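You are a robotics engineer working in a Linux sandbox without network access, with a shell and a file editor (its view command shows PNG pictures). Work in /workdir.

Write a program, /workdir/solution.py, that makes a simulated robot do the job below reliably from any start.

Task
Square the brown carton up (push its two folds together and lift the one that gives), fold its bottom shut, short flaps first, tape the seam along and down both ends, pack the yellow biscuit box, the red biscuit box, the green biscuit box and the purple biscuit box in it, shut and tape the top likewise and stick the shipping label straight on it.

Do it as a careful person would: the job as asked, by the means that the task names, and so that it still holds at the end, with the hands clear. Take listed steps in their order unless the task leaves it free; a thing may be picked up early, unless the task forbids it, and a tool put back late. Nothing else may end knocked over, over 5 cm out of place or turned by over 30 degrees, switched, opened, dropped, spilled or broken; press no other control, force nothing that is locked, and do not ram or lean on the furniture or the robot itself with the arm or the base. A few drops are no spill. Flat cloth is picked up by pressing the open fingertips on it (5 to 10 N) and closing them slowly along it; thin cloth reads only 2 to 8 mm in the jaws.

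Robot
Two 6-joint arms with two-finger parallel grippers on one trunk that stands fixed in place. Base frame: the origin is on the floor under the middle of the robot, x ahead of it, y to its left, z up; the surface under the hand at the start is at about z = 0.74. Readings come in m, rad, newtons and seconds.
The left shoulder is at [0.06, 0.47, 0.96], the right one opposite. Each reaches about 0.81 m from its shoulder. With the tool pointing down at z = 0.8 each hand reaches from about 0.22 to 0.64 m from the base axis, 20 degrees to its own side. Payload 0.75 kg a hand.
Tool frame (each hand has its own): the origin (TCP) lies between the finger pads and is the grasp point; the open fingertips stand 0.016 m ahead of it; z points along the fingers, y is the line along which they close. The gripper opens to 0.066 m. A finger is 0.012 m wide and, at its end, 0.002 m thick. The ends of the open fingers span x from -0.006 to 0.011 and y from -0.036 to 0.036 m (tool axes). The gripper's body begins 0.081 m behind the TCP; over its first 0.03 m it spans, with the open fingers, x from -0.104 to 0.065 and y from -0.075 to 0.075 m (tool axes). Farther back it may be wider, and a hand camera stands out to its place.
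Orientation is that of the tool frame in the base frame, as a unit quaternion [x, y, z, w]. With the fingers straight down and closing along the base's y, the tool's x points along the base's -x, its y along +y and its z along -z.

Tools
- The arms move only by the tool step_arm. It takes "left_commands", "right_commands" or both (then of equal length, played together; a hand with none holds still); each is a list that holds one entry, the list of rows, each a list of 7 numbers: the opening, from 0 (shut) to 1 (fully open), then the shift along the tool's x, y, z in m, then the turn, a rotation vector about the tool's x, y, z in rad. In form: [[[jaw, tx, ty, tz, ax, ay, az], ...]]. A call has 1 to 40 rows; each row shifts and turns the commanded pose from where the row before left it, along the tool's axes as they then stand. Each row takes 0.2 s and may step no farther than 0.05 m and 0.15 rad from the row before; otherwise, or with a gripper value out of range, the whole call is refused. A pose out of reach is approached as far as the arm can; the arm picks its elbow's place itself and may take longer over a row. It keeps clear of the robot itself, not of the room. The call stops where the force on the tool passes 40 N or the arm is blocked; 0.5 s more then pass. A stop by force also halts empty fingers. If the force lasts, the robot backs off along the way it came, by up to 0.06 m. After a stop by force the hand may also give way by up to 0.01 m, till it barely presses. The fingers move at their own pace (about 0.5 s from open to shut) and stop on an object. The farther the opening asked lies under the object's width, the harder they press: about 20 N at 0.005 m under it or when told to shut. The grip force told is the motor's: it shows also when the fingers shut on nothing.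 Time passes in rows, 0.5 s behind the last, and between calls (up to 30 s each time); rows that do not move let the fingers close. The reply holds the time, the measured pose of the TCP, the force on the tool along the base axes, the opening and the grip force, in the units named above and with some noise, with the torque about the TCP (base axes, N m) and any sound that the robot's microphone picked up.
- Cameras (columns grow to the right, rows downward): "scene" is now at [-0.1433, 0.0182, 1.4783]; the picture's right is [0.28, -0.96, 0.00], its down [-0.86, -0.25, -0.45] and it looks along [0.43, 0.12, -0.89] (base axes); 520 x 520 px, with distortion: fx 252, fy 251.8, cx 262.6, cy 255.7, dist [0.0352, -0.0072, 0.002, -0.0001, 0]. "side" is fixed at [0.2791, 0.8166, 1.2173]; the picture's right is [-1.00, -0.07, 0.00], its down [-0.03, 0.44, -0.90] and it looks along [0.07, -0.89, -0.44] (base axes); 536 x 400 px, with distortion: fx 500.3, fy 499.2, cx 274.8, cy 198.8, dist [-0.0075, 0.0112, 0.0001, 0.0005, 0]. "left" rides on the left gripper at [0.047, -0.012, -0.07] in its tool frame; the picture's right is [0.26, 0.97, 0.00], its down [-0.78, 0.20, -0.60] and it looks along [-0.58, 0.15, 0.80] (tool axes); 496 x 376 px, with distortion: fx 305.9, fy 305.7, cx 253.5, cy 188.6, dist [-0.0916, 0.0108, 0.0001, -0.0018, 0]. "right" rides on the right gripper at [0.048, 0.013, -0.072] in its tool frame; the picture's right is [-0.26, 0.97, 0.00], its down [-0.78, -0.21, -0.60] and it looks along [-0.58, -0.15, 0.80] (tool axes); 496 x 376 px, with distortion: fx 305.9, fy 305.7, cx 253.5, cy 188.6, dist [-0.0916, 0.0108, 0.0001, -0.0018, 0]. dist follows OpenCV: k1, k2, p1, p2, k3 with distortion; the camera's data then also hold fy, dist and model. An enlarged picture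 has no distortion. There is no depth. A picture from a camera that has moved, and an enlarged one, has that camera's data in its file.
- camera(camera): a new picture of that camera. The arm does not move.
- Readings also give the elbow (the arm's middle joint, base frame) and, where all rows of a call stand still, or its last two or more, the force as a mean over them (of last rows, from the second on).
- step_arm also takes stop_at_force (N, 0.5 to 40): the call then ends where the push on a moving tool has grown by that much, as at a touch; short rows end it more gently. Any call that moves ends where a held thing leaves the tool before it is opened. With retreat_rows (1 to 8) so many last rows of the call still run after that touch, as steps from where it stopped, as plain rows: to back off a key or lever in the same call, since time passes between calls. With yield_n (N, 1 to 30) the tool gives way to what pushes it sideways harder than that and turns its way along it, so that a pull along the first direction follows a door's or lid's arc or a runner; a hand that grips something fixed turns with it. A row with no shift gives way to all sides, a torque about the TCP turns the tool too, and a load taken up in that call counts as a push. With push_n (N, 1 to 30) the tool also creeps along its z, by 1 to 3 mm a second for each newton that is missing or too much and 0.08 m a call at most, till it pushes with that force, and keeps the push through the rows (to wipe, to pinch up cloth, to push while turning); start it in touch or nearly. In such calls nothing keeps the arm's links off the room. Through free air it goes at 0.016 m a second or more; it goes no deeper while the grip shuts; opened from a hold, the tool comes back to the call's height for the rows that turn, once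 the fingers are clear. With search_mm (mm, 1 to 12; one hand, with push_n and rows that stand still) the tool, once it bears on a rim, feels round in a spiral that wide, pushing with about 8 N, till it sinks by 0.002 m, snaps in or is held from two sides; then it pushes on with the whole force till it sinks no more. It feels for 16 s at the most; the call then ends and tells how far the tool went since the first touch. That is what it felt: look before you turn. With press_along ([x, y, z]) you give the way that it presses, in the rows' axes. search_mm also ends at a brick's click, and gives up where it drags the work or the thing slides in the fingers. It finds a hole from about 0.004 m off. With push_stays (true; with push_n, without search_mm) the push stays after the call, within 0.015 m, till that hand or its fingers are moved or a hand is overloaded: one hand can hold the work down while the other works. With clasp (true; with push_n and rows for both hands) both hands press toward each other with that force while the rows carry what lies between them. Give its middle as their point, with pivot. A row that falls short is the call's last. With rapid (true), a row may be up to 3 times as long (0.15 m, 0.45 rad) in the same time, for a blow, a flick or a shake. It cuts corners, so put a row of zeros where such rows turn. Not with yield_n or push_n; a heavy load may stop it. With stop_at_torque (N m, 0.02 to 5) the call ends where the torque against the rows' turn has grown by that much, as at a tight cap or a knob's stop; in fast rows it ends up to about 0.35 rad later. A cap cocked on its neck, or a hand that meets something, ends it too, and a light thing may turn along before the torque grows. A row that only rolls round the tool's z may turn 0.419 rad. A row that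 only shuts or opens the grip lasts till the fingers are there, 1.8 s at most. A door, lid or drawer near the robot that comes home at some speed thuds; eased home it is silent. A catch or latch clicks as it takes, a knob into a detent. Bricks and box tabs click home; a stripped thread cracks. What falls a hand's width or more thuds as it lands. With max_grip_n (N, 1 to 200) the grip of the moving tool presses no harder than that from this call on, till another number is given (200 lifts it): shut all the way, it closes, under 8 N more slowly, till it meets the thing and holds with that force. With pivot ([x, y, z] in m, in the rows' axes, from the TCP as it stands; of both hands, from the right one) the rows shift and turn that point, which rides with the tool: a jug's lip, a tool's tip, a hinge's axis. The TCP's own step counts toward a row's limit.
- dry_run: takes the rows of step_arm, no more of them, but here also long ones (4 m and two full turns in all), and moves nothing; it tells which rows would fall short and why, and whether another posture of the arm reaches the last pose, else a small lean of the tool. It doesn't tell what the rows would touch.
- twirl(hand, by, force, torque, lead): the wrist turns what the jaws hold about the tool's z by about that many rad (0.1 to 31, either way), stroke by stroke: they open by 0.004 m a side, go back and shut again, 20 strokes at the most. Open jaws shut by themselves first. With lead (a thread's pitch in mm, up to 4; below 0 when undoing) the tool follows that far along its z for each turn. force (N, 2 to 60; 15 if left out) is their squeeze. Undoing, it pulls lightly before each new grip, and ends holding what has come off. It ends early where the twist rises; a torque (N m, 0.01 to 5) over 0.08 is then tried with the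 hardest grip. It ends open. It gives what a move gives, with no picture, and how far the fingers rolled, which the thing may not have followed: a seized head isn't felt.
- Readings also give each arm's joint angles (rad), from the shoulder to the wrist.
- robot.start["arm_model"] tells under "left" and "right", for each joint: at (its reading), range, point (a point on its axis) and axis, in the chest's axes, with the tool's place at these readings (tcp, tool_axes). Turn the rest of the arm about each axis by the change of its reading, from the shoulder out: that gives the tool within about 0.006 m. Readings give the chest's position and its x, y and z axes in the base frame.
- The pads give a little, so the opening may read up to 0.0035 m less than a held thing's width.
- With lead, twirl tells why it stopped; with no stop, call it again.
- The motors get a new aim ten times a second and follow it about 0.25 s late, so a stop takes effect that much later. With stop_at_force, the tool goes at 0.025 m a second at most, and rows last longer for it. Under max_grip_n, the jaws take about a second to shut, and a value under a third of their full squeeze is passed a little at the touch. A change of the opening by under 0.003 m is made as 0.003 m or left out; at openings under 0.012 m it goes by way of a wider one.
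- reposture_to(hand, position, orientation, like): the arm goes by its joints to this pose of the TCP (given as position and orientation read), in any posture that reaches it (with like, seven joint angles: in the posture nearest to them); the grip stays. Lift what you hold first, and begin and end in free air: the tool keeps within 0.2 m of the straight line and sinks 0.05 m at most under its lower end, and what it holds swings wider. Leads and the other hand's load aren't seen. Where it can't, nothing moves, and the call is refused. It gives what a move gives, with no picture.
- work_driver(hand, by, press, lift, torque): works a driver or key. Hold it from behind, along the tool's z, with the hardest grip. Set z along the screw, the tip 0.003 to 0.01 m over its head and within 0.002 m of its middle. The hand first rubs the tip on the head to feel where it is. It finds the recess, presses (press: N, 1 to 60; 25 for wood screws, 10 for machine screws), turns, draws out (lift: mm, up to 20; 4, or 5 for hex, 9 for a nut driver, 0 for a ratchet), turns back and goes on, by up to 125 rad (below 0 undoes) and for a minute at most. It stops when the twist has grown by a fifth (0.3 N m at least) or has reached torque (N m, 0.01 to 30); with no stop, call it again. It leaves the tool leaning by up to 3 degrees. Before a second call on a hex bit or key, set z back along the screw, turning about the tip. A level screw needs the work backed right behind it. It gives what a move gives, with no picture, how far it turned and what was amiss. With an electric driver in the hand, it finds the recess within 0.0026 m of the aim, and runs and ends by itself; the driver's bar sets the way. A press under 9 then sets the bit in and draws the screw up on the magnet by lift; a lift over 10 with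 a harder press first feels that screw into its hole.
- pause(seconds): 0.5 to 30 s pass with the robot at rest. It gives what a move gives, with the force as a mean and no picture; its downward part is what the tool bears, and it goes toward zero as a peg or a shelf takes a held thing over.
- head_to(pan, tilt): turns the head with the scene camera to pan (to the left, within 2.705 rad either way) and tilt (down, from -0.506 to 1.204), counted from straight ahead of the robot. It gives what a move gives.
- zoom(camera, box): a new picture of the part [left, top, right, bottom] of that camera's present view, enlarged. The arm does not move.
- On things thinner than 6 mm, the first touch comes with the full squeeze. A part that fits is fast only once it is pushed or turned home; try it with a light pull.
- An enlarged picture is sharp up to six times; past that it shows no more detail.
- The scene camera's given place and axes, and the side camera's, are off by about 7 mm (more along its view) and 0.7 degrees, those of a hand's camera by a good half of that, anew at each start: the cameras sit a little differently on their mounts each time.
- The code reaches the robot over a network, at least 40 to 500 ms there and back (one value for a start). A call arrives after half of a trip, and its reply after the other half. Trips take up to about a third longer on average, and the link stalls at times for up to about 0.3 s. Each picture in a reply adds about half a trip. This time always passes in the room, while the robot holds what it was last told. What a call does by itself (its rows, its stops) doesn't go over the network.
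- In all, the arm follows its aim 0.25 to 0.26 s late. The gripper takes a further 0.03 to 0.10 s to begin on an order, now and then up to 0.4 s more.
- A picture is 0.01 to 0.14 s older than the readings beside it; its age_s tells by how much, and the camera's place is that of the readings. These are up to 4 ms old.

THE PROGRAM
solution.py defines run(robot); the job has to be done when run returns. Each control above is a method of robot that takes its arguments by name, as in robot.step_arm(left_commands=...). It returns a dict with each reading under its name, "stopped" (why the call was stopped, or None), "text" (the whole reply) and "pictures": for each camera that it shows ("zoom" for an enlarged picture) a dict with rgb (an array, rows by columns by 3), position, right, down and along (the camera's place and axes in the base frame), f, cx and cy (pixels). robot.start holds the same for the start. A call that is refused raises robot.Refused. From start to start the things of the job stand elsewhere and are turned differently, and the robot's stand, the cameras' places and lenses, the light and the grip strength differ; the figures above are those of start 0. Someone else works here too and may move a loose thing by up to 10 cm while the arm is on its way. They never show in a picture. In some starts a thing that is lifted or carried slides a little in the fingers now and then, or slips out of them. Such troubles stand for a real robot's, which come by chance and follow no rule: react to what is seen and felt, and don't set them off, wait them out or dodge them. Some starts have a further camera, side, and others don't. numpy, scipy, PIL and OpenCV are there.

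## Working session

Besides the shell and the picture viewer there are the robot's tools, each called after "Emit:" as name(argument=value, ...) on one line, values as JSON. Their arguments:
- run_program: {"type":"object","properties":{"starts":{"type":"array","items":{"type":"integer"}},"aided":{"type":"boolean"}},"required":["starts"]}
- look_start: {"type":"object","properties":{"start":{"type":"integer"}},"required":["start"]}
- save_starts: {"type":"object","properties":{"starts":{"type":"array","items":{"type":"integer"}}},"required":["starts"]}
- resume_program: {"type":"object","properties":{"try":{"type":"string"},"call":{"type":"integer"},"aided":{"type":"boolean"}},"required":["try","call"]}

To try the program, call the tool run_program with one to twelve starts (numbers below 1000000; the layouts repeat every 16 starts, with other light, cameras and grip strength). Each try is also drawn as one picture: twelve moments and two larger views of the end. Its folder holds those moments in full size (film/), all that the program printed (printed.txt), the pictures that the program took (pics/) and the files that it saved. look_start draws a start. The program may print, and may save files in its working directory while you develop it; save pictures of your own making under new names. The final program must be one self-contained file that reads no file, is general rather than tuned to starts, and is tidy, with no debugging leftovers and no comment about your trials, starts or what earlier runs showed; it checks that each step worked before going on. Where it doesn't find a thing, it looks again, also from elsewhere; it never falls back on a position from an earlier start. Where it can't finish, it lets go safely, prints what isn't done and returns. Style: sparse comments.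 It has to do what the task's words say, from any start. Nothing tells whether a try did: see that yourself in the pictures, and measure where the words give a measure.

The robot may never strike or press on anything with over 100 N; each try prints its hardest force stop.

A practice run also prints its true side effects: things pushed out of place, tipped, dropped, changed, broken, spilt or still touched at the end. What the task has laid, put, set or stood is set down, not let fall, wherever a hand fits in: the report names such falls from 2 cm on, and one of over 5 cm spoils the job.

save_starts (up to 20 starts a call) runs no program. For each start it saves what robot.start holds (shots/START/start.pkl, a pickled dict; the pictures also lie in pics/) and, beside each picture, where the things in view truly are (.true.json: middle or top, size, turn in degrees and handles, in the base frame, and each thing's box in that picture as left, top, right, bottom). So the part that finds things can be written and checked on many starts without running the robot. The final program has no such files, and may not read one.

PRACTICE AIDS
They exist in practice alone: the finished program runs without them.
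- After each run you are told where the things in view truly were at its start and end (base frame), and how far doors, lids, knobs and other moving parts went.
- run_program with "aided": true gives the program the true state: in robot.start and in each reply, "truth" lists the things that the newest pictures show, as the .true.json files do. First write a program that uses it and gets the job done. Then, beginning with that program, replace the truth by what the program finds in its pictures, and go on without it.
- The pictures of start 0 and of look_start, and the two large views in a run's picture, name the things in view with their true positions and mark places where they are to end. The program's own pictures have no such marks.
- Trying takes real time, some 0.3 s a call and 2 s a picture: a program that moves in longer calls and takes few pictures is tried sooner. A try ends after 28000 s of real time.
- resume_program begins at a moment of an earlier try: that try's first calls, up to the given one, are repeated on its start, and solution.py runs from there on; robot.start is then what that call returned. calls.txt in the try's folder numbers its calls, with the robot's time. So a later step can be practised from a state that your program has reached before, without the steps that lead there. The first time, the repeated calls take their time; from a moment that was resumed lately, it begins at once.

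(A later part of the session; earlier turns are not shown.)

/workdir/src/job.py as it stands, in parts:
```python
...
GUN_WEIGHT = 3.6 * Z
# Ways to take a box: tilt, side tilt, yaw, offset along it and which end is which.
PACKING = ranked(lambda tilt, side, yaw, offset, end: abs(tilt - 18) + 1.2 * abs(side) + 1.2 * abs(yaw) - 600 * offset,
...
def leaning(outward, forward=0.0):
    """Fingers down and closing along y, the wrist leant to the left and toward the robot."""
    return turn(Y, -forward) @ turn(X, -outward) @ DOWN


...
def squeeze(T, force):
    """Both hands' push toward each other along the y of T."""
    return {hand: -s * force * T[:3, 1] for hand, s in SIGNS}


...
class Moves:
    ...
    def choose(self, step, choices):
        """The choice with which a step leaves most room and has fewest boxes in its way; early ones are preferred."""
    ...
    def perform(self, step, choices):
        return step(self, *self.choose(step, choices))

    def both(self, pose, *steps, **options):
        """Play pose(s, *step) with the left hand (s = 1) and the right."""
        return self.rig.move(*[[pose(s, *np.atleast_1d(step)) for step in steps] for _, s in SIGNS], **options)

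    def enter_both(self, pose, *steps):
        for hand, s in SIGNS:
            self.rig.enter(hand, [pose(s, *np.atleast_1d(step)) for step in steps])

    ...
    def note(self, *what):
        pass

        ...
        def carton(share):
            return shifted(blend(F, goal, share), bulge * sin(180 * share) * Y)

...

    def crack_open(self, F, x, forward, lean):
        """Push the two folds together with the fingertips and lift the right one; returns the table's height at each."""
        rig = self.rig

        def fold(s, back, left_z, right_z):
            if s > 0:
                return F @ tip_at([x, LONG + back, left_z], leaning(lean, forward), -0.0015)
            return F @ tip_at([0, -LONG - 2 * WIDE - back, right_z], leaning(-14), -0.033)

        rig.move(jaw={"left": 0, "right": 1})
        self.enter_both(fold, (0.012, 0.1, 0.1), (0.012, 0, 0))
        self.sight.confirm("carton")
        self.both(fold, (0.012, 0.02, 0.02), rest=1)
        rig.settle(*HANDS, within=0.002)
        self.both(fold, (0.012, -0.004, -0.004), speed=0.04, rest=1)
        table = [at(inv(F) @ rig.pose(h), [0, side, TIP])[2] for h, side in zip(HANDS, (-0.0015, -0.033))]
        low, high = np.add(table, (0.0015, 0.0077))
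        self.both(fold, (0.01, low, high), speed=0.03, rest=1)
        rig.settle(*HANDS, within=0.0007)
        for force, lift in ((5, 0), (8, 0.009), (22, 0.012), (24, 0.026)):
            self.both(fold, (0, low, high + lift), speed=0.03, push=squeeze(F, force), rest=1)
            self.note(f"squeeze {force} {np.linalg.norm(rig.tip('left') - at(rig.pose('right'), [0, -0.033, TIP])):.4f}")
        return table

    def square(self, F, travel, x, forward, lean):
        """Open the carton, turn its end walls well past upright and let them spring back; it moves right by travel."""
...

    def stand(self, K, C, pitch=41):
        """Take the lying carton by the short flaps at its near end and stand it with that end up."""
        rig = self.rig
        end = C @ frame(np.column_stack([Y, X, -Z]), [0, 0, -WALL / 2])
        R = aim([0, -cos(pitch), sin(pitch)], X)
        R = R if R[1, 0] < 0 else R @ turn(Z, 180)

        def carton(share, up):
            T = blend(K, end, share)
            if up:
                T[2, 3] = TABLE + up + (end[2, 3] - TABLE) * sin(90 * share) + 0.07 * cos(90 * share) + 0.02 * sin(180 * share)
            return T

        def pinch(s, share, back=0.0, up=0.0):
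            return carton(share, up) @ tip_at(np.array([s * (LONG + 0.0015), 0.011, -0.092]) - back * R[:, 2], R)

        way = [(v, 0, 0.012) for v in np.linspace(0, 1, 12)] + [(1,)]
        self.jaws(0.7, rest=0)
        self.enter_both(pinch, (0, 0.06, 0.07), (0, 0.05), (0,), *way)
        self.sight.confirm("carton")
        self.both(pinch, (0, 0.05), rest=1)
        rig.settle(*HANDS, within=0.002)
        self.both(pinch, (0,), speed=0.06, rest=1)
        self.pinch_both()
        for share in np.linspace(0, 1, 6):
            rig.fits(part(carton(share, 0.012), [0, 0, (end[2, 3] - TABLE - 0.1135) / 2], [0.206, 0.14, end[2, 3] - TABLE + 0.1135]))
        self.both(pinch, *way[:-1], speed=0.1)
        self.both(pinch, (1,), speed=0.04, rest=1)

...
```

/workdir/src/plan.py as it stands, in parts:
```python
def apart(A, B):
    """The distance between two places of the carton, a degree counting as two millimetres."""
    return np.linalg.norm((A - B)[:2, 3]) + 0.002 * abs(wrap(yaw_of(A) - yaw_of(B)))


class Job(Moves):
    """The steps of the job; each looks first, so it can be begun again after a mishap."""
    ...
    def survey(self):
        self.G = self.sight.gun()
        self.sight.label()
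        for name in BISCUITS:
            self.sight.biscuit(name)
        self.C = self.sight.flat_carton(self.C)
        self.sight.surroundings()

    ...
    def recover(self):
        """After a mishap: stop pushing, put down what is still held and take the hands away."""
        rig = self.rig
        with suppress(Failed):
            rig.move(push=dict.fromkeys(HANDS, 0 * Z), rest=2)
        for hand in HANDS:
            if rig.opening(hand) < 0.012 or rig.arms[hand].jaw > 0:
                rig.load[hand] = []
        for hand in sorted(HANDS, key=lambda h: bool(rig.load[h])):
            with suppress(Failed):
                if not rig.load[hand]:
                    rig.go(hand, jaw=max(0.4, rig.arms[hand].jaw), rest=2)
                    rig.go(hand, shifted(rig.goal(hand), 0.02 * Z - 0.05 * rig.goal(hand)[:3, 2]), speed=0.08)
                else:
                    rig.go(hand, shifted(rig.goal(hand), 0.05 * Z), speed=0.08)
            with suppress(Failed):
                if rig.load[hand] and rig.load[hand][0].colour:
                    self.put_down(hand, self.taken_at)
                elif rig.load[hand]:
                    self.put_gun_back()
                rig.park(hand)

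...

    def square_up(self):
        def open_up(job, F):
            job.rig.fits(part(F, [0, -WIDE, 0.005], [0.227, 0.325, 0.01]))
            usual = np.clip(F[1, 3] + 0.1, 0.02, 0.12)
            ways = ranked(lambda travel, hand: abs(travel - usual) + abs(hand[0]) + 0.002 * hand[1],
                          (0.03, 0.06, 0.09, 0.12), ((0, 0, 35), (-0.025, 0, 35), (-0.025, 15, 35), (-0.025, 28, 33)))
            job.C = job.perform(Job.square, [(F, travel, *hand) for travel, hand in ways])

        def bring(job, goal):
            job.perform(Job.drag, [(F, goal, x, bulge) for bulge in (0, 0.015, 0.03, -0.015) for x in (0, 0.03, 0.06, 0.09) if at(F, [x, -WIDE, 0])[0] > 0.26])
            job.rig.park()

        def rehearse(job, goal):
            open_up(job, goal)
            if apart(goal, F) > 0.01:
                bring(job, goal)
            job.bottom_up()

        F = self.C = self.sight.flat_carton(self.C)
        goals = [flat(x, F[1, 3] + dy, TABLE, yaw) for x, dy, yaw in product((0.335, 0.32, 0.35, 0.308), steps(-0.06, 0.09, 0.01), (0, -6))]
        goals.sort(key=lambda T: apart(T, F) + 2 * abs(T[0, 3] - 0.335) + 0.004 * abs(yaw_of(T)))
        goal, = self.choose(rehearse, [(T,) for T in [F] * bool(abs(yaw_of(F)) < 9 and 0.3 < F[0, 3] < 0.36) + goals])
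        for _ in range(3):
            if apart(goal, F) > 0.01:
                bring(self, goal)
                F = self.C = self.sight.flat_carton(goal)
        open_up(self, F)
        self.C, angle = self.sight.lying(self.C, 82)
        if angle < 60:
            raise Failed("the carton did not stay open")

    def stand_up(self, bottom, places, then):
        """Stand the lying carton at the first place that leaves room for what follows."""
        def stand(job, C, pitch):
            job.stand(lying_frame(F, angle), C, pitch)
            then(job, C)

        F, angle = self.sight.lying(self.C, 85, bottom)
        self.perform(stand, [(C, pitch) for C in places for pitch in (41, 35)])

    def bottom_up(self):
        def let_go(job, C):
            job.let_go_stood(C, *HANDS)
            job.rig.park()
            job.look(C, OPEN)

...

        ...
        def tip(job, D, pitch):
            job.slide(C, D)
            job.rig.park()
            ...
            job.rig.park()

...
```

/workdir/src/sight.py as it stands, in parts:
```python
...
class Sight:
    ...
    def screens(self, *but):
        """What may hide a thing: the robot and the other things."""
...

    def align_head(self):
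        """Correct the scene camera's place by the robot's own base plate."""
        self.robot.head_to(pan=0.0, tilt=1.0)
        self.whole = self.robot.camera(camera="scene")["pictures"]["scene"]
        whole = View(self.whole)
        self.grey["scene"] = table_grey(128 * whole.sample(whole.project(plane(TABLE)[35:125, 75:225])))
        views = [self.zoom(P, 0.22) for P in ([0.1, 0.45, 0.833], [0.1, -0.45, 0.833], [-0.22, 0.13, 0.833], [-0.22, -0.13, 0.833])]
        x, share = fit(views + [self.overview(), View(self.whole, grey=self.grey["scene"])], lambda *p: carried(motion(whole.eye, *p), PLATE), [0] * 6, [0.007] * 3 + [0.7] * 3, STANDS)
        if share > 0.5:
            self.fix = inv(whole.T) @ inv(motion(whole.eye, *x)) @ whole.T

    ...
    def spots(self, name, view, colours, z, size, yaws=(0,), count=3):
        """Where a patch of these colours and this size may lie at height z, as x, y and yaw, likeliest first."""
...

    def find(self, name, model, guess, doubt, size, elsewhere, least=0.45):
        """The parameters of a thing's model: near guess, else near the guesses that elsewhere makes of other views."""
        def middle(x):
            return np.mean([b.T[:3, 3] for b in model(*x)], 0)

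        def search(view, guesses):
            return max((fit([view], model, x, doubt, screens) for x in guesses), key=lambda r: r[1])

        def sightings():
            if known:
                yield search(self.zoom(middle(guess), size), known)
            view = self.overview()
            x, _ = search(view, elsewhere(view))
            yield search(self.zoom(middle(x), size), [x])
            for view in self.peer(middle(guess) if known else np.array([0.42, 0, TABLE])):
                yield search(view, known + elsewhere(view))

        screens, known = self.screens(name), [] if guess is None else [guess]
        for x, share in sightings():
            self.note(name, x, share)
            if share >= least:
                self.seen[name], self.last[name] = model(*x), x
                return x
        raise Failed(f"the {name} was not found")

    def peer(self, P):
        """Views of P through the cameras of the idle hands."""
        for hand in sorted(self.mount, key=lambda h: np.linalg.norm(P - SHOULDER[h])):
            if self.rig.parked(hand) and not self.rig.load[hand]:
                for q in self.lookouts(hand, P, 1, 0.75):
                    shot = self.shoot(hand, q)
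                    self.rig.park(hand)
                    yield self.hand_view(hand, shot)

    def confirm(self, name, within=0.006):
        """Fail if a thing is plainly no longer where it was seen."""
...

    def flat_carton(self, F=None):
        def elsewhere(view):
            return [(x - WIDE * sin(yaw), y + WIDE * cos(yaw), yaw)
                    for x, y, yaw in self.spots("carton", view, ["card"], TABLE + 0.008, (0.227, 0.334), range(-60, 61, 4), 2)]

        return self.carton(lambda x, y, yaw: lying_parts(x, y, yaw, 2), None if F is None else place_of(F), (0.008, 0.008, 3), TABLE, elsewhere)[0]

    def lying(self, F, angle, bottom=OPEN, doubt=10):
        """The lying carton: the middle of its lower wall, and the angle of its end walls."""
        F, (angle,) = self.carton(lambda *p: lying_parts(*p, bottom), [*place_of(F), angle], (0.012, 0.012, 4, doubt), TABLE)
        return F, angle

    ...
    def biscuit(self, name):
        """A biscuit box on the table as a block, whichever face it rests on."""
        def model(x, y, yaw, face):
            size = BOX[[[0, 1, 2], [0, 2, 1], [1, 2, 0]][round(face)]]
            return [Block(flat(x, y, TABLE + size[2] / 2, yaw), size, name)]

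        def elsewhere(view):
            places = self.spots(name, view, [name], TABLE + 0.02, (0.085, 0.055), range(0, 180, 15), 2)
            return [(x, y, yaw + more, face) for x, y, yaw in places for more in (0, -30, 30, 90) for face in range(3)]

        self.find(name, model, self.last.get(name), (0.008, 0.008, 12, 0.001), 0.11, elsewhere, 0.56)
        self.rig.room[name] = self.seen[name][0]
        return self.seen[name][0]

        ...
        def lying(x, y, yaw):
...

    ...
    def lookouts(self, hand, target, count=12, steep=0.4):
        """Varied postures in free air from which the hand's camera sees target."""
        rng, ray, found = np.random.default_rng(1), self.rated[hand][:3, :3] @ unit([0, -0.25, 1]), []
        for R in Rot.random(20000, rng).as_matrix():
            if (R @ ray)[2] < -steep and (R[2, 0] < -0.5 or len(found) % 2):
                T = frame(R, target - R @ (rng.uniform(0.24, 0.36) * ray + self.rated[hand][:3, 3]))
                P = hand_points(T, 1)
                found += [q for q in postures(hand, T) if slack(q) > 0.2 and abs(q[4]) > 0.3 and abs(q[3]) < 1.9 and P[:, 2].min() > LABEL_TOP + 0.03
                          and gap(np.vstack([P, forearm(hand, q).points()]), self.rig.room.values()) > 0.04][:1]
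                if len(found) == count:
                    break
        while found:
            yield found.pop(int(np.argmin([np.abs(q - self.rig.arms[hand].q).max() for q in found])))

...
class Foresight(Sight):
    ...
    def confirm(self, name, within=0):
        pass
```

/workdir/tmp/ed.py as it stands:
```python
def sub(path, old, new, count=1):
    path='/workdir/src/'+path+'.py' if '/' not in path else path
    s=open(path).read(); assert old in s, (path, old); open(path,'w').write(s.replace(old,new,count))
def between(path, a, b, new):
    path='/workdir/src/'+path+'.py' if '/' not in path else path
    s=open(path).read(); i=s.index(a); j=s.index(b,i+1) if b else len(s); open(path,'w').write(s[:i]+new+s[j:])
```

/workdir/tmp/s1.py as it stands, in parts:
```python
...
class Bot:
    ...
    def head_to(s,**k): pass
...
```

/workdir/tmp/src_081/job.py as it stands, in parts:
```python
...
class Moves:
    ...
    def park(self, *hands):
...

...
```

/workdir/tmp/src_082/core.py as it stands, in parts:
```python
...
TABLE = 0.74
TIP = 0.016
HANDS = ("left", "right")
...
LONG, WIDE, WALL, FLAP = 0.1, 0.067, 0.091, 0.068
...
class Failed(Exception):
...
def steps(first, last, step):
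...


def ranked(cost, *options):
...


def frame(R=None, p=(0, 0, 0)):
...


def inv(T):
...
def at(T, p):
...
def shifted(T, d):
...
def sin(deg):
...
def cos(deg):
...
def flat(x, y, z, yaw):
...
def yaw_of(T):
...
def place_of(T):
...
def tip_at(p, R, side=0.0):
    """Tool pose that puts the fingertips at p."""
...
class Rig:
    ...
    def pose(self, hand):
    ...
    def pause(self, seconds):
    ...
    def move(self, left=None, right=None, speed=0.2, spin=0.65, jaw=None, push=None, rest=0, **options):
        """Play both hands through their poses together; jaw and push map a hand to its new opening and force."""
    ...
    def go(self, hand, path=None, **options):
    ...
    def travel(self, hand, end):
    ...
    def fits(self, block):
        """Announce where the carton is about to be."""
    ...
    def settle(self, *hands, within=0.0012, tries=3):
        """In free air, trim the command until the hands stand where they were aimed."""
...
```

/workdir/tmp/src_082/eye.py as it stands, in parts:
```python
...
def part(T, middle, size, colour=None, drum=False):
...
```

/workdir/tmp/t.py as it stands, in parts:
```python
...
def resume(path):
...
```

View /workdir/tmp/m.png

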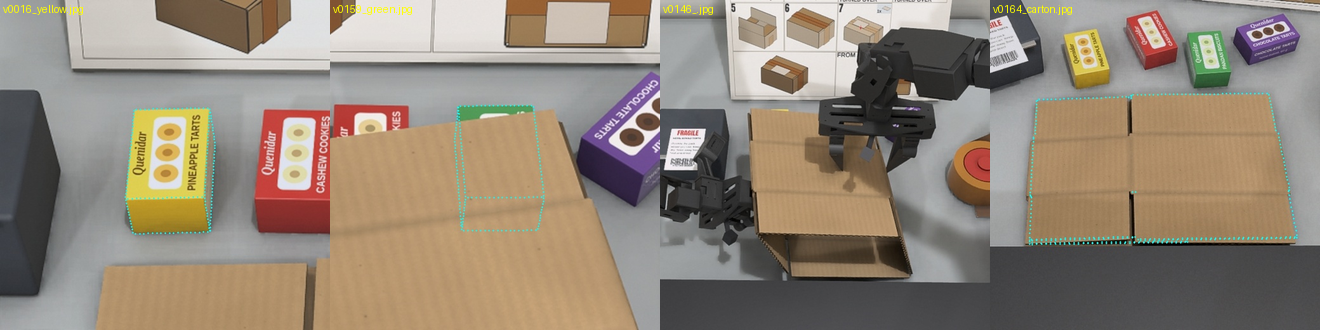

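```bash
cd /workdir && cat > tmp/e1.py <<'EOF'
exec(open('tmp/ed.py').read())
between('job','    def crack_open','    def stand(self','''    def square(self, F, start, travel, x, forward):
        """Push the two folds together, lift the right one and take the end walls well past upright; it moves right by travel."""
        rig, table = self.rig, {1: 0.0, -1: 0.0}

        def fold(s, angle, back=0.0, up=0.0):
            y = -travel * (cos(start) - cos(min(angle, 90)))
            if s > 0:
                r = np.interp(angle, (55, 100), (0, 0.05))
                R = leaning(np.interp(angle, (45, 85, 110), (34, 46, 58)), max(forward, 200 * r))
                return F @ tip_at([x, y + LONG + back - r * cos(angle), table[s] + up + 0.0015 + r * sin(angle)], R, -0.0015)
            R = leaning(np.interp(angle, (70, 95), (-14, 0)))
            return F @ tip_at([0, y - LONG - back - 2 * WIDE * cos(angle), table[s] + up + 0.003 + 2 * WIDE * sin(angle)], R, -0.033)

        def tips():
            return [at(inv(F) @ rig.pose(hand), [0, side, TIP]) for hand, side in zip(HANDS, (-0.0015, -0.033))]

        rig.move(jaw={"left": 0, "right": 1})
        self.enter_both(fold, (start, 0.012, 0.1), (start, 0.012))
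        self.sight.confirm("carton")
        self.both(fold, (start, 0.012, 0.015), rest=1)
        rig.settle(*HANDS, within=0.002)
        if start < 10:
            rig.move(fold(1, 0, 0.012, -0.0055), fold(-1, 0, 0.012, -0.007), speed=0.04, rest=1)
            table = {s: tip[2] for s, tip in zip(table, tips())}
        self.both(fold, (start, 0.01), speed=0.03, rest=1)
        rig.settle(*HANDS, within=0.0007)
        self.both(fold, start, speed=0.03, push=squeeze(F, 5), rest=1)
        diagonal = np.linalg.norm(np.subtract(*tips()))
        for angle, across, down in (stage for stage in SQUARING if stage[0] > start + 1):
            self.both(fold, angle, speed=0.05, push={"left": -across * F[:3, 1], "right": F[:3, :3] @ [0, across, -down]})
            if angle in (30, 75, 100, 112): self.note(f"{angle} {diagonal - np.linalg.norm(np.subtract(*tips())):.4f}")
            if angle == 30 and np.linalg.norm(np.subtract(*tips())) > diagonal - 0.005 * (start < 10):
                self.both(fold, start, speed=0.04, push=squeeze(F, 5))
                raise Failed("the carton did not open")
        rig.fits(part(F, [0, -travel * cos(start), 0.07], [0.227, 0.21, 0.14]))
        rig.move(left=fold(1, 112, 0.025, 0.01), speed=0.05, push={"left": 0 * Z, "right": F[:3, :3] @ [0, 3, -9]})
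        rig.move(left=[fold(1, 112, 0.06, 0.09), shifted(fold(1, 112, 0.11, 0.17), -0.03 * X)], speed=0.12)
        rig.go("right", [fold(-1, angle) for angle in (120, 127, 133)], speed=0.05, push=F[:3, :3] @ [0, 2, -7], rest=1)
        self.note("over")
        rig.pause(6)
        rig.go("right", [fold(-1, 133, 0.01, 0.07), fold(-1, 133, 0.12, 0.13)], speed=0.08, push=0 * Z)
        rig.park()
        return F @ frame(None, [0, -travel * cos(start), 0])

''')
sub('job','''# Ways to take a box''','''# The end walls' angle on the way up, with the push across and down that their creases need.
SQUARING = ((6, 8, 0), (7.5, 20, 0), (13, 19, 0), (20, 13, 2), (30, 12, 3), (45, 12, 5), (60, 11, 6), (75, 10, 7), (88, 10, 7), (100, 10, 7), (112, 9, 7))
# Ways to take a box''')
between('plan','    def square_up','    def stand_up','''    def square_up(self):
        def open_up(job, F):
            job.rig.fits(part(F, [0, -WIDE * cos(angle), 0.005], [0.227, 0.191 + 0.134 * cos(angle), 0.01]))
            usual = np.clip(F[1, 3] + 0.1, 0.02, 0.12)
            ways = ranked(lambda travel, hand: abs(travel - usual) + abs(hand[0]) + 0.002 * hand[1],
                          (0.03, 0.06, 0.09, 0.12), ((0, 0), (-0.025, 0), (-0.025, 15), (-0.025, 28)))
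            job.C = job.perform(Job.square, [(F, angle, travel, *hand) for travel, hand in ways])

        def bring(job, goal):
            job.perform(Job.drag, [(F, goal, x, bulge) for bulge in (0, 0.015, 0.03, -0.015) for x in (0, 0.03, 0.06, 0.09) if at(F, [x, -WIDE, 0])[0] > 0.26])
            job.rig.park()

        def rehearse(job, goal):
            open_up(job, goal)
            if apart(goal, F) > 0.01:
                bring(job, goal)
            job.bottom_up()

        F, angle = self.sight.unsquared(self.C)
        if angle < 10:
            goals = [flat(x, F[1, 3] + dy, TABLE, yaw) for x, dy, yaw in product((0.335, 0.32, 0.35, 0.308), steps(-0.06, 0.09, 0.01), (0, -6))]
            goals.sort(key=lambda T: apart(T, F) + 2 * abs(T[0, 3] - 0.335) + 0.004 * abs(yaw_of(T)))
            goal, = self.choose(rehearse, [(T,) for T in [F] * bool(abs(yaw_of(F)) < 9 and 0.3 < F[0, 3] < 0.36) + goals])
            for _ in range(3):
                if apart(goal, F) > 0.01:
                    bring(self, goal)
                    F, angle = self.sight.unsquared(goal)
        self.C = F
        if angle < 74:
            open_up(self, F)
            self.C, angle = self.sight.unsquared(self.C, 85)
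        if angle < 74:
            raise Failed("the carton did not stay open")

''')
sub('plan','self.C = self.sight.flat_carton(self.C)\n        self.sight.surr','self.C, _ = self.sight.unsquared(self.C)\n        self.sight.surr')
between('sight','    def flat_carton','    def lying(self','''    def unsquared(self, F, angle=None):
        """The lying carton, flat or opened by any angle."""
        def elsewhere(view):
            places = self.spots("carton", view, ["card"], TABLE + 0.008, (0.227, 0.334), range(-60, 61, 4), 2)
            opened = [] if F is None else [(F[0, 3], F[1, 3] + dy, yaw_of(F), a) for dy in steps(-0.12, 0.06, 0.03) for a in (20, 40, 60, 80)]
            return [(x - WIDE * sin(yaw), y + WIDE * cos(yaw), yaw, 2) for x, y, yaw in places] + opened

        guess = None if F is None else [*place_of(F), angle or 2]
        F, (angle,) = self.carton(lying_parts, guess, (0.01, 0.01, 3, 8 if angle else 3), TABLE, elsewhere)
        return F, 2.0 if angle < 3.5 else angle

''')
between('sight','        screens, known = self.screens(name)','    def peer','''        screens, known, best = self.screens(name), [] if guess is None else [guess], (None, 0.0)
        for x, share in sightings():
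            self.note(name, x, share)
            best = max(best, (x, share), key=lambda r: r[1])
            if share >= good:
                break
        if best[1] < 0.7 * good:
            raise Failed(f"the {name} was not found")
        self.seen[name], self.last[name] = model(*best[0]), best[0]
        return best[0]

''')
sub('sight','size, elsewhere, least=0.45','size, elsewhere, good=0.55')
sub('sight','0.11, elsewhere, 0.56)','0.11, elsewhere)')
sub('sight','''        self.robot.head_to(pan=0.0, tilt=1.0)
''','''        self.fix = np.eye(4)
        self.robot.head_to(pan=0.0, tilt=1.0)
''')
sub('plan','''                self.sight.biscuit(name)

    def recover''','''                with suppress(Failed):
                    self.sight.biscuit(name)

    def recover''')
EOF
python3 tmp/e1.py; sed -i 's/diagonal - 0.005 \* (start < 10)/diagonal - 0.005 * (start < 10)/' src/job.py; TO=2 ./O 3 12 0 6; cat > tmp/x.py <<'EOF'
exec(open('tmp/t.py').read())
j=resume('083_start3/cp1.pkl'); s=j.sight
for P in ([0.515,-0.106,0.756],[0.565,0.163,0.756],[0.33,0,0.8],[0.43,-0.35,0.77]):
  for h in HANDS:
    t0=time.time(); q=list(s.lookouts(h,np.array(P),1,0.75)); print(P,h,len(q),'%.1f'%(time.time()-t0),end=' | ')
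  print()
EOF
python3 tmp/x.py
```

```text
== 3 square_up 1 1s | bottom_up 1 0s | 
== 12 square_up 1 1s | bottom_up 1 0s | 
== 0 square_up 0.67 L/label red purple 15s | bottom_up 0.88 L/deck purple 1s | 
== 6 square_up 0.66 L/label 14s | bottom_up 0.88 L/deck 1s | 
[0.515, -0.106, 0.756] left 0 0.0 | [0.515, -0.106, 0.756] right 0 0.0 | 
[0.565, 0.163, 0.756] left 0 0.0 | [0.565, 0.163, 0.756] right 0 0.0 | 
[0.33, 0, 0.8] left 0 0.0 | [0.33, 0, 0.8] right 0 0.0 | 
[0.43, -0.35, 0.77] left 0 0.0 | [0.43, -0.35, 0.77] right 0 0.0 | 
```

```bash
cd /workdir && python3 - <<'EOF'
exec(open('tmp/ed.py').read())
sub('sight','or len(found) % 2):','or (count - len(found)) % 2):')
EOF
python3 tmp/x.py; ./B 'watch=True, tries=2'
```

```text
[0.515, -0.106, 0.756] left 1 0.0 | [0.515, -0.106, 0.756] right 1 0.0 | 
[0.565, 0.163, 0.756] left 1 0.0 | [0.565, 0.163, 0.756] right 1 0.0 | 
[0.33, 0, 0.8] left 1 0.0 | [0.33, 0, 0.8] right 1 0.0 | 
[0.43, -0.35, 0.77] left 1 0.1 | [0.43, -0.35, 0.77] right 1 0.0 | 
```

Emit:
run_program(starts=[7,3,12], aided=true)

```text
start 7: the program ran to its end; ended at 756 s after 292 calls; force stops 0; side effects: none; picture: runs/084_start7/film.png
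truly, at the start (base frame, m): brown carton middle [0.325, -0.01, 0.742], turned -97.0 degrees; yellow biscuit box middle [0.514, 0.019, 0.756], turned 14.0 degrees; brown carton inside top [0.286, -0.005, 0.811], turned -97.0 degrees; red biscuit box middle [0.551, -0.077, 0.756], turned 19.0 degrees; green biscuit box middle [0.513, -0.158, 0.756], turned 5.0 degrees; purple biscuit box middle [0.552, -0.249, 0.756], turned -69.0 degrees; shipping label middle [0.49, 0.141, 0.815], turned -67.0 degrees; brown carton left wall middle [0.329, 0.022, 0.748], turned to 2.0 degrees (shut 90.0, open 0.0); brown carton left bottom flap middle [0.253, 0.031, 0.748], turned to 0.0 degrees (shut 90.0, open 0.0); brown carton left top flap middle [0.404, 0.013, 0.748], turned to 0.0 degrees (shut 90.0, open 0.0); brown carton front bottom flap middle [0.245, -0.001, 0.742], turned to 0.0 degrees (shut 90.0, open 0.0); brown carton front top flap middle [0.404, -0.02, 0.742], turned to 0.0 degrees (shut 90.0, open 0.0); label feeder middle [0.525, 0.156, 0.777], turned -67.0 degrees; cashew cookie middle [0.341, 0.287, 0.759], turned 4.0 degrees; chocolate tart middle [0.283, 0.287, 0.759], turned -90.0 degrees; cashew cookie middle [0.399, 0.287, 0.759], turned 51.0 degrees
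truly, at the end (base frame, m): brown carton middle [0.347, -0.02, 0.851], turned -93.0 degrees; yellow biscuit box middle [0.566, 0.03, 0.756], turned 16.0 degrees; brown carton inside top [0.405, -0.023, 0.906], turned -93.0 degrees; red biscuit box middle [0.552, -0.077, 0.756], turned 19.0 degrees; green biscuit box middle [0.513, -0.16, 0.756], turned 6.0 degrees; purple biscuit box middle [0.552, -0.249, 0.756], turned -69.0 degrees; shipping label middle [0.49, 0.141, 0.815], turned -67.0 degrees; tiffin handle middle [0.32, 0.545, 0.769], turned -90.0 degrees; black thumb nut middle [0.25, 0.513, 0.749], turned -90.0 degrees; cashew cookie middle [0.283, 0.403, 0.759], turned -90.0 degrees; baked pineapple tart middle [0.341, 0.403, 0.759], turned 51.0 degrees; baked pineapple tart middle [0.283, 0.345, 0.759], turned 4.0 degrees; chocolate tart middle [0.399, 0.403, 0.759], turned 4.0 degrees; chocolate tart middle [0.341, 0.345, 0.759], turned -43.0 degrees; red tape gun middle [0.395, -0.387, 0.769], turned -1.0 degrees; tiffin carrier base middle [0.44, 0.55, 0.803], turned -90.0 degrees
truly, parts that move: brown carton left wall turns from 90 (shut) to 0 (open) degrees: 2 at the start, 2 to 135 on the way, 87.1 at the end; brown carton left bottom flap turns from 90 (shut) to 0 (open) degrees: 0 at the start, -0.6 to 123.5 on the way, 80.8 at the end; brown carton left top flap turns from 90 (shut) to 0 (open) degrees: 0 at the start, 0 to 0 on the way, -0 at the end; brown carton front bottom flap turns from 90 (shut) to 0 (open) degrees: 0 at the start, -4.6 to 13.9 on the way, -1.5 at the end; brown carton front top flap turns from 90 (shut) to 0 (open) degrees: 0 at the start, -0.8 to 2.5 on the way, 1.6 at the end; brown carton back top flap turns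 from 90 (shut) to 0 (open) degrees: 0 at the start, 0 to 1.5 on the way, 0.9 at the end; brown carton back wall turns from 90 (shut) to 0 (open) degrees: 178 at the start, 45 to 178 on the way, 92.8 at the end; brown carton back bottom flap turns from 90 (shut) to 0 (open) degrees: 0 at the start, -0.6 to 62.7 on the way, 34.5 at the end

start 3: the program ran to its end; ended at 536 s after 291 calls; force stops 1, the hardest at 50 N; side effects: none; picture: runs/084_start3/film.png
truly, at the start (base frame, m): brown carton middle [0.33, 0.002, 0.742], turned -90.0 degrees; yellow biscuit box middle [0.529, 0.051, 0.756], turned -179.0 degrees; brown carton inside top [0.29, 0.002, 0.811], turned -90.0 degrees; red biscuit box middle [0.515, -0.021, 0.756], turned -1.0 degrees; green biscuit box middle [0.515, -0.105, 0.756], turned 1.0 degrees; purple biscuit box middle [0.541, -0.204, 0.756], turned 139.0 degrees; shipping label middle [0.433, 0.2, 0.815], turned -90.0 degrees; brown carton back wall middle [0.33, -0.132, 0.75], turned to 178.0 degrees (shut 90.0, open 0.0); brown carton right wall middle [0.33, -0.165, 0.744], turned to 2.0 degrees (shut 90.0, open 0.0); brown carton back bottom flap middle [0.25, -0.132, 0.75], turned to 0.0 degrees (shut 90.0, open 0.0); brown carton back top flap middle [0.41, -0.132, 0.75], turned to 0.0 degrees (shut 90.0, open 0.0); brown carton right bottom flap middle [0.254, -0.165, 0.744], turned to -0.0 degrees (shut 90.0, open 0.0); brown carton right top flap middle [0.406, -0.165, 0.744], turned to -0.0 degrees (shut 90.0, open 0.0); brown carton left bottom flap middle [0.254, 0.035, 0.748], turned to 0.0 degrees (shut 90.0, open 0.0); brown carton front bottom flap middle [0.25, 0.002, 0.742], turned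 to 0.0 degrees (shut 90.0, open 0.0); red tape gun middle [0.383, -0.327, 0.769], turned 0.0 degrees
truly, at the end (base frame, m): brown carton middle [0.254, -0.058, 0.854], turned -65.0 degrees; yellow biscuit box middle [0.529, 0.051, 0.756], turned -179.0 degrees; brown carton inside top [0.316, -0.029, 0.894], turned -65.0 degrees; red biscuit box middle [0.515, -0.021, 0.756], turned -1.0 degrees; green biscuit box middle [0.515, -0.105, 0.756], turned 1.0 degrees; purple biscuit box middle [0.541, -0.204, 0.756], turned 139.0 degrees; shipping label middle [0.433, 0.2, 0.815], turned -90.0 degrees; tiffin handle middle [0.32, 0.595, 0.769], turned -90.0 degrees; cashew cookie middle [0.283, 0.453, 0.759], turned -90.0 degrees; baked pineapple tart middle [0.341, 0.453, 0.759], turned 51.0 degrees; black thumb nut middle [0.25, 0.563, 0.749], turned -90.0 degrees; baked pineapple tart middle [0.283, 0.395, 0.759], turned 4.0 degrees; chocolate tart middle [0.341, 0.395, 0.759], turned -43.0 degrees; chocolate tart middle [0.399, 0.453, 0.759], turned 4.0 degrees; chocolate tart middle [0.399, 0.395, 0.759], turned 51.0 degrees; chocolate tart middle [0.283, 0.337, 0.759], turned -90.0 degrees
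truly, parts that move: brown carton back wall turns from 90 (shut) to 0 (open) degrees: 178 at the start, 45 to 178 on the way, 91.4 at the end; brown carton right wall turns from 90 (shut) to 0 (open) degrees: 2 at the start, 2 to 135 on the way, 88.6 at the end; brown carton back bottom flap turns from 90 (shut) to 0 (open) degrees: 0 at the start, 0 to 70.6 on the way, 38.7 at the end; brown carton back top flap turns from 90 (shut) to 0 (open) degrees: 0 at the start, 0 to 1.8 on the way, 1.2 at the end; brown carton right bottom flap turns from 90 (shut) to 0 (open) degrees: -0 at the start, -0.4 to 141.9 on the way, 86.9 at the end; brown carton right top flap turns from 90 (shut) to 0 (open) degrees: -0 at the start, -0 to -0 on the way, -0 at the end; brown carton left bottom flap turns from 90 (shut) to 0 (open) degrees: 0 at the start, 0 to 142 on the way, 86.9 at the end; brown carton front bottom flap turns from 90 (shut) to 0 (open) degrees: 0 at the start, -5 to 69.6 on the way, 38.5 at the end

start 12: the program ran to its end; ended at 1657 s after 769 calls; force stops 0; side effects: parcel label is still touched; picture: runs/084_start12/film.png
truly, at the start (base frame, m): yellow biscuit box middle [0.565, 0.163, 0.756], turned 2.0 degrees; brown carton inside top [0.34, 0.102, 0.811], turned -90.0 degrees; red biscuit box middle [0.565, 0.079, 0.756], turned -1.0 degrees; green biscuit box middle [0.565, -0.005, 0.756], turned 1.0 degrees; purple biscuit box middle [0.552, -0.08, 0.756], turned 15.0 degrees; shipping label middle [0.483, 0.3, 0.815], turned -90.0 degrees; brown carton back wall middle [0.38, -0.032, 0.75], turned to 178.0 degrees (shut 90.0, open 0.0); brown carton back bottom flap middle [0.3, -0.032, 0.75], turned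 to 0.0 degrees (shut 90.0, open 0.0); brown carton right wall middle [0.38, -0.065, 0.744], turned to 2.0 degrees (shut 90.0, open 0.0); brown carton right bottom flap middle [0.304, -0.065, 0.744], turned to -0.0 degrees (shut 90.0, open 0.0); brown carton right top flap middle [0.456, -0.065, 0.744], turned to -0.0 degrees (shut 90.0, open 0.0); brown carton back top flap middle [0.46, -0.032, 0.75], turned to 0.0 degrees (shut 90.0, open 0.0); red tape gun middle [0.434, -0.227, 0.769], turned 0.0 degrees; brown carton front bottom flap middle [0.3, 0.102, 0.742], turned to 0.0 degrees (shut 90.0, open 0.0); brown carton left bottom flap middle [0.304, 0.135, 0.748], turned to 0.0 degrees (shut 90.0, open 0.0); brown carton left wall middle [0.38, 0.135, 0.748], turned to 2.0 degrees (shut 90.0, open 0.0)
truly, at the end (base frame, m): brown carton middle [0.43, 0.002, 0.787], turned -62.0 degrees; yellow biscuit box middle [0.352, 0.036, 0.764], turned 30.0 degrees; brown carton inside top [0.369, -0.031, 0.748], turned -62.0 degrees; red biscuit box middle [0.381, -0.017, 0.76], turned 28.0 degrees; green biscuit box middle [0.385, -0.024, 0.793], turned 28.0 degrees; purple biscuit box middle [0.414, -0.078, 0.764], turned 26.0 degrees; shipping label middle [0.266, 0.491, 1.005], turned -5.0 degrees; baked pineapple tart middle [0.333, 0.495, 0.759], turned 4.0 degrees; cashew cookie middle [0.333, 0.553, 0.759], turned -90.0 degrees; chocolate tart middle [0.333, 0.437, 0.759], turned -90.0 degrees; chocolate tart middle [0.391, 0.495, 0.759], turned -43.0 degrees; baked pineapple tart middle [0.391, 0.553, 0.759], turned 51.0 degrees; cashew cookie middle [0.391, 0.437, 0.759], turned 4.0 degrees; black thumb nut middle [0.3, 0.663, 0.749], turned -90.0 degrees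; tart board middle [0.42, 0.495, 0.744], turned -90.0 degrees; chocolate tart middle [0.449, 0.495, 0.759], turned 51.0 degrees
truly, parts that move: brown carton back wall turns from 90 (shut) to 0 (open) degrees: 178 at the start, 45 to 178 on the way, 89.7 at the end; brown carton back bottom flap turns from 90 (shut) to 0 (open) degrees: 0 at the start, 0 to 90.7 on the way, 90 at the end; brown carton right wall turns from 90 (shut) to 0 (open) degrees: 2 at the start, 2 to 135 on the way, 90.3 at the end; brown carton right bottom flap turns from 90 (shut) to 0 (open) degrees: -0 at the start, -0.2 to 141.1 on the way, 89.7 at the end; brown carton right top flap turns from 90 (shut) to 0 (open) degrees: -0 at the start, -0 to 134.7 on the way, 90 at the end; brown carton back top flap turns from 90 (shut) to 0 (open) degrees: 0 at the start, -1.3 to 90.4 on the way, 90.3 at the end; brown carton front bottom flap turns from 90 (shut) to 0 (open) degrees: 0 at the start, -5.9 to 90.7 on the way, 90.1 at the end; brown carton left bottom flap turns from 90 (shut) to 0 (open) degrees: 0 at the start, -0.4 to 141.7 on the way, 89.7 at the end
```

```bash
cd /workdir && ./L 084_start12 "see board\|rated rehearse\|  [0-9]* (.*): lag\|see carton.* 0\.[678][0-9] ?" | sed 's/: lag \[[^]]*\] \[[^]]*\]//'
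```

```text
=== 084_start12
## step 0 finding the things try 0 call 0 t=0 real=0
  12 see gun [0.471 -0.217 -0.283] 0.71 
  16 see yellow [0.548 0.166 2.22 1] 0.35 err [-17 3] 0
!! TROUBLE 16 the yellow was not found ['prepare', 'survey', 'biscuit', 'find']
## step 0 finding the things try 1 call 24 t=33 real=26
  33 see gun [0.471 -0.217 -0.281] 0.71 
  36 see yellow [0.566 0.163 2.16 0] 0.57 err [1 -0] 0
  122 see gun [0.471 -0.217 -0.284] 0.70 
  124 see yellow [0.566 0.163 2.17 0] 0.57 err [1 -0] 0
## step 1 squaring the carton try 0 call 131 t=187 real=170
  rated square 0.99 [(0.340 0.101 -1) 2 0.12 -0.025 15]
  168 30 0.0102 o 0.0 65.9 0.330 0.086 2 th29 
  172 75 0.0815 o 0.0 65.9 0.330 0.008 3 th85 tilt7 z0.821 
  175 100 0.1372 o 0.0 65.1 0.329 -0.019 4 th118 tilt12 z0.829 
  177 112 0.1490 o 0.0 65.1 0.334 -0.033 4 th135 tilt13 z0.823 
  181 over o 0.0 65.3 0.343 -0.025 3 th135 
## step 2 standing it bottom up try 0 call 187 t=332 real=250
  rated stand 0.95 [(0.290 -0.010 0) 35]
  202 pinched o 2.4 2.4 0.352 -0.026 3 th90 
## step 3 folding the bottom try 0 call 210 t=379 real=288
  222 short over o 0.0 0.0 0.287 0.005 2 th89 fb-6 lb142 rb141
  237 pinched o 2.4 2.4 0.288 0.004 2 th89 lb85 rb85
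  240 slid o 2.4 2.4 0.349 -0.025 19 th88 lb85 rb85
  242 bent o 3.5 4.3 0.352 -0.027 19 th89 bb74 fb76 lb89 rb89
## step 4 taping the bottom try 0 call 251 t=550 real=399
  257 see gun [0.471 -0.217 -0.28] 0.70 
  264 pressed o 42.9 26.5 0.315 -0.034 29 th90 
  266 see carton [0.315 -0.0334 28.8 89.2 95.3 90 87.5 90] 0.74 0.315 -0.034 29 th90 
  278 hanging o 42.9 21.6 0.315 -0.034 29 th90  roller [78 -326 -24] lean 22
  281 held 0.53 err [2 -0 -0] psi 30
  283 held 0.55 err [4 -2 -0] psi 46
  283 swung o 42.9 21.6 0.315 -0.034 29 th90  roller [-192 -398 -11] lean 0
  286 held 0.71 err [0 -0 -2] psi 46
  288 poised (-0.04, 0.045, -10) o 42.9 21.6 0.315 -0.034 29 th90  roller [-2 -42 46] lean -10
   298 heard: snap
  307 pinned o 0.0 21.6 0.315 -0.035 29 th90  roller [1 -158 97] lean -20
  309 see carton [0.315 -0.0341 28.7 90.3 88.8 90 83.6 90] 0.74 0.315 -0.035 29 th90 
  310 held 0.69 err [0 -0 -1] psi 47
  312 held 0.69 err [-0 -0 -3] psi 47
  313 poised (0.145, 0.05, -20) o 0.0 21.6 0.315 -0.035 29 th90  roller [3 144 51] lean -20
  316 held 0.68 err [-3 0 -4] psi 46
  318 poised (0.135, -0.038, -8) o 0.0 21.6 0.315 -0.035 29 th90  roller [2 135 -35] lean -8
  325 held 0.74 err [0 -1 -3] psi 45
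  326 poised (0.1, 0.035, -8) o 0.0 21.6 0.315 -0.035 29 th90  roller [-0 103 38] lean -9
   330 heard: rip, rip, rip, rip
  335 held 0.55 err [0 1 -2] psi 47
  337 poised (-0.135, 0.03, -80) o 0.0 21.6 0.315 -0.035 29 th90  roller [1 -137 28] lean -80
  340 held 0.56 err [-0 1 -1] psi 47
  342 poised (-0.13, -0.006, -80) o 0.0 21.6 0.315 -0.035 29 th90  roller [2 -130 -6] lean -80
  344 bear -0.115 o 0.0 21.9 0.315 -0.034 30 th90  roller [-3 -116 -10] lean -78
  346 bear -0.112 o 0.0 21.9 0.315 -0.034 30 th90  roller [-2 -117 -13] lean -77
   351 heard: snap
  353 swung back o 0.0 21.6 0.315 -0.034 30 th90  roller [94 -329 -53] lean 12
  355 nose o 0.0 21.6 0.315 -0.034 30 th90  roller [116 -336 -140] lean 15
  357 half o 0.0 21.6 0.315 -0.034 30 th90  roller [125 -339 -133] lean 29
  359 laid o 0.0 21.6 0.315 -0.034 30 th90 
## step 5 tipping it over try 0 call 367 t=751 real=550
  395 clasped o 0.0 55.9 0.339 0.067 2 th90 
  397 rolled o 0.0 55.9 0.336 0.066 2 th90 
## step 6 standing it top up try 0 call 403 t=851 real=616
  418 pinched o 2.4 2.4 0.345 0.066 4 th90 
  424 see carton [0.277 -0.0142 -0.00591 89.7 0.151 0.731 -0.579 1.07] 0.87 0.276 -0.014 0 th90 lb90
  432 bent o 2.4 2.4 0.277 -0.016 1 th90  ft-73
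## step 7 packing the boxes try 0 call 442 t=950 real=684
  444 see yellow [0.566 0.163 2.13 0] 0.59 err [1 -0] 0
  packing yellow left [0.31 0 -0.95]
  456 gripped yellow o 0.0 26.5 0.278 -0.016 1 th90 ft-40
!! TROUBLE 457 the yellow box is not in the left hand ['pack', 'pick', 'check_grip']
## step 7 packing the boxes try 1 call 465 t=987 real=704
  467 see yellow [0.559 0.174 1.93 0] 0.15 err [63 8] -1
  469 see yellow [0.474 0.165 93.5 2] 0.32 err [-22 -1] -90
  packing yellow left [0.31 0 -0.95]
  484 gripped yellow o 48.3 26.5 0.278 -0.016 1 th90 ft-40
  488 down o 48.3 26.5 0.277 -0.016 1 th90  ft-40
  packing red left [0.31 0 -0.95]
  505 gripped red o 48.3 26.5 0.278 -0.016 1 th90  ft-40
  512 down o 48.3 26.5 0.277 -0.016 1 th90  ft-40
  packing purple right [0.31 0 -0.95]
  528 gripped purple o 60.2 48.3 0.278 -0.016 1 th90  ft-40
  534 down o 60.2 48.3 0.278 -0.016 1 th90  ft-40
  aside green right 0.54 -0.03 0
  550 gripped green o 60.2 50.8 0.278 -0.013 1 th90  ft-40
  packing green right [0.31 0.13 -0.94]
  569 gripped green o 60.2 50.0 0.278 -0.013 1 th90  ft-40
  575 down o 60.2 50.0 0.278 -0.013 1 th90  ft-40
## step 8 folding the top try 0 call 579 t=1204 real=840
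  588 short over o 0.0 0.0 0.278 -0.013 1 th90  lt134 rt135
  rated long_flaps 0.98 [(0.277 -0.015 1) 47.8 (0.350 0.025 20) (0.370 -0.030 30)]
  604 pinched o 2.4 2.4 0.276 -0.015 1 th90 ft-49 lt81 rt81
  607 slid o 2.4 2.4 0.349 0.026 20 th90  lt81 rt81
  609 bent o 3.8 4.3 0.353 0.025 17 th90  bt74 ft74 lt94 rt91
## step 9 taping the top try 0 call 618 t=1380 real=959
  620 see gun [0.468 -0.213 -0.0209] 0.72 
  627 pressed o 42.9 26.5 0.369 -0.031 28 th90 bt90 ft90 lt90 rt90
  629 see carton [0.368 -0.0288 28.4 88.5 89.1 90.7 93 90] 0.77 0.369 -0.031 28 th90 bt90 ft90 lt90 rt90
  641 hanging o 42.9 21.6 0.369 -0.031 28 th90 bt90 ft90 lt90 rt90 roller [30 -295 43] lean 21
  644 held 0.53 err [2 2 -0] psi 30
  646 held 0.57 err [4 -4 -0] psi 51
  646 swung o 42.9 21.6 0.369 -0.031 28 th90 bt90 ft90 lt90 rt90 roller [-254 -368 59] lean -2
  649 held 0.65 err [3 -2 -3] psi 52
  652 poised (-0.04, 0.045, -10) o 42.9 21.6 0.369 -0.031 28 th90 bt90 ft90 lt90 rt90 roller [-4 -37 46] lean -11
   662 heard: snap
  670 pinned o 0.0 21.6 0.369 -0.031 28 th90 bt90 ft90 lt90 rt90 roller [-1 -148 99] lean -21
  672 see carton [0.369 -0.0303 27.9 90.4 88.3 90.7 92.7 90] 0.81 0.369 -0.031 28 th90 bt90 ft90 lt90 rt90
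  673 held 0.69 err [1 -1 -1] psi 52
  675 held 0.72 err [1 -1 -2] psi 52
  676 poised (0.145, 0.05, -20) o 0.0 21.6 0.369 -0.031 28 th90 bt90 ft90 lt90 rt90 roller [3 144 53] lean -20
  679 held 0.75 err [-2 -1 -2] psi 52
  682 poised (0.135, -0.038, -8) o 0.0 21.6 0.369 -0.031 28 th90 bt90 ft90 lt90 rt90 roller [2 134 -34] lean -8
  689 held 0.74 err [0 1 -3] psi 51
  690 poised (0.1, 0.035, -8) o 0.0 21.6 0.369 -0.031 28 th90 bt90 ft90 lt90 rt90 roller [-2 102 38] lean -8
   694 heard: rip, rip, rip, rip
  699 held 0.55 err [-2 1 0] psi 52
  702 poised (-0.135, 0.03, -80) o 0.0 21.6 0.369 -0.031 28 th90 bt90 ft90 lt90 rt90 roller [1 -137 28] lean -80
  705 held 0.55 err [-0 2 1] psi 53
  706 poised (-0.13, -0.006, -80) o 0.0 21.6 0.369 -0.031 28 th90 bt90 ft90 lt90 rt90 roller [2 -131 -8] lean -80
  708 bear -0.115 o 0.0 21.9 0.368 -0.031 29 th90 bt90 ft90 lt90 rt90 roller [3 -117 -11] lean -78
   713 heard: snap
  715 swung back o 0.0 21.6 0.368 -0.031 29 th90 bt90 ft90 lt90 rt90 roller [33 -303 8] lean 10
  717 nose o 0.0 21.6 0.368 -0.031 29 th90 bt90 ft90 lt90 rt90 roller [71 -313 -74] lean 14
  719 half o 0.0 21.6 0.368 -0.031 29 th90 bt90 ft90 lt90 rt90 roller [80 -320 -66] lean 29
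  721 laid o 0.0 21.6 0.368 -0.031 29 th90 bt90 ft90 lt90 rt90
## step 10 sticking the label on try 0 call 729 t=1575 real=1142
  740 peeled o 0.0 52.7 ?
!! TROUBLE 741 the label is not in the left hand ['stick_label', 'stick', 'peel', 'check_grip']
## step 10 sticking the label on try 1 call 749 t=1614 real=1165
!! TROUBLE 761 the feeder was not found ['stick_label', 'label', 'find']
## step 10 sticking the label on try 2 call 769 t=1657 real=1196
!! CRASH SystemError('stop') [('carry_out', 1989), ('job_note', 2099)]
```

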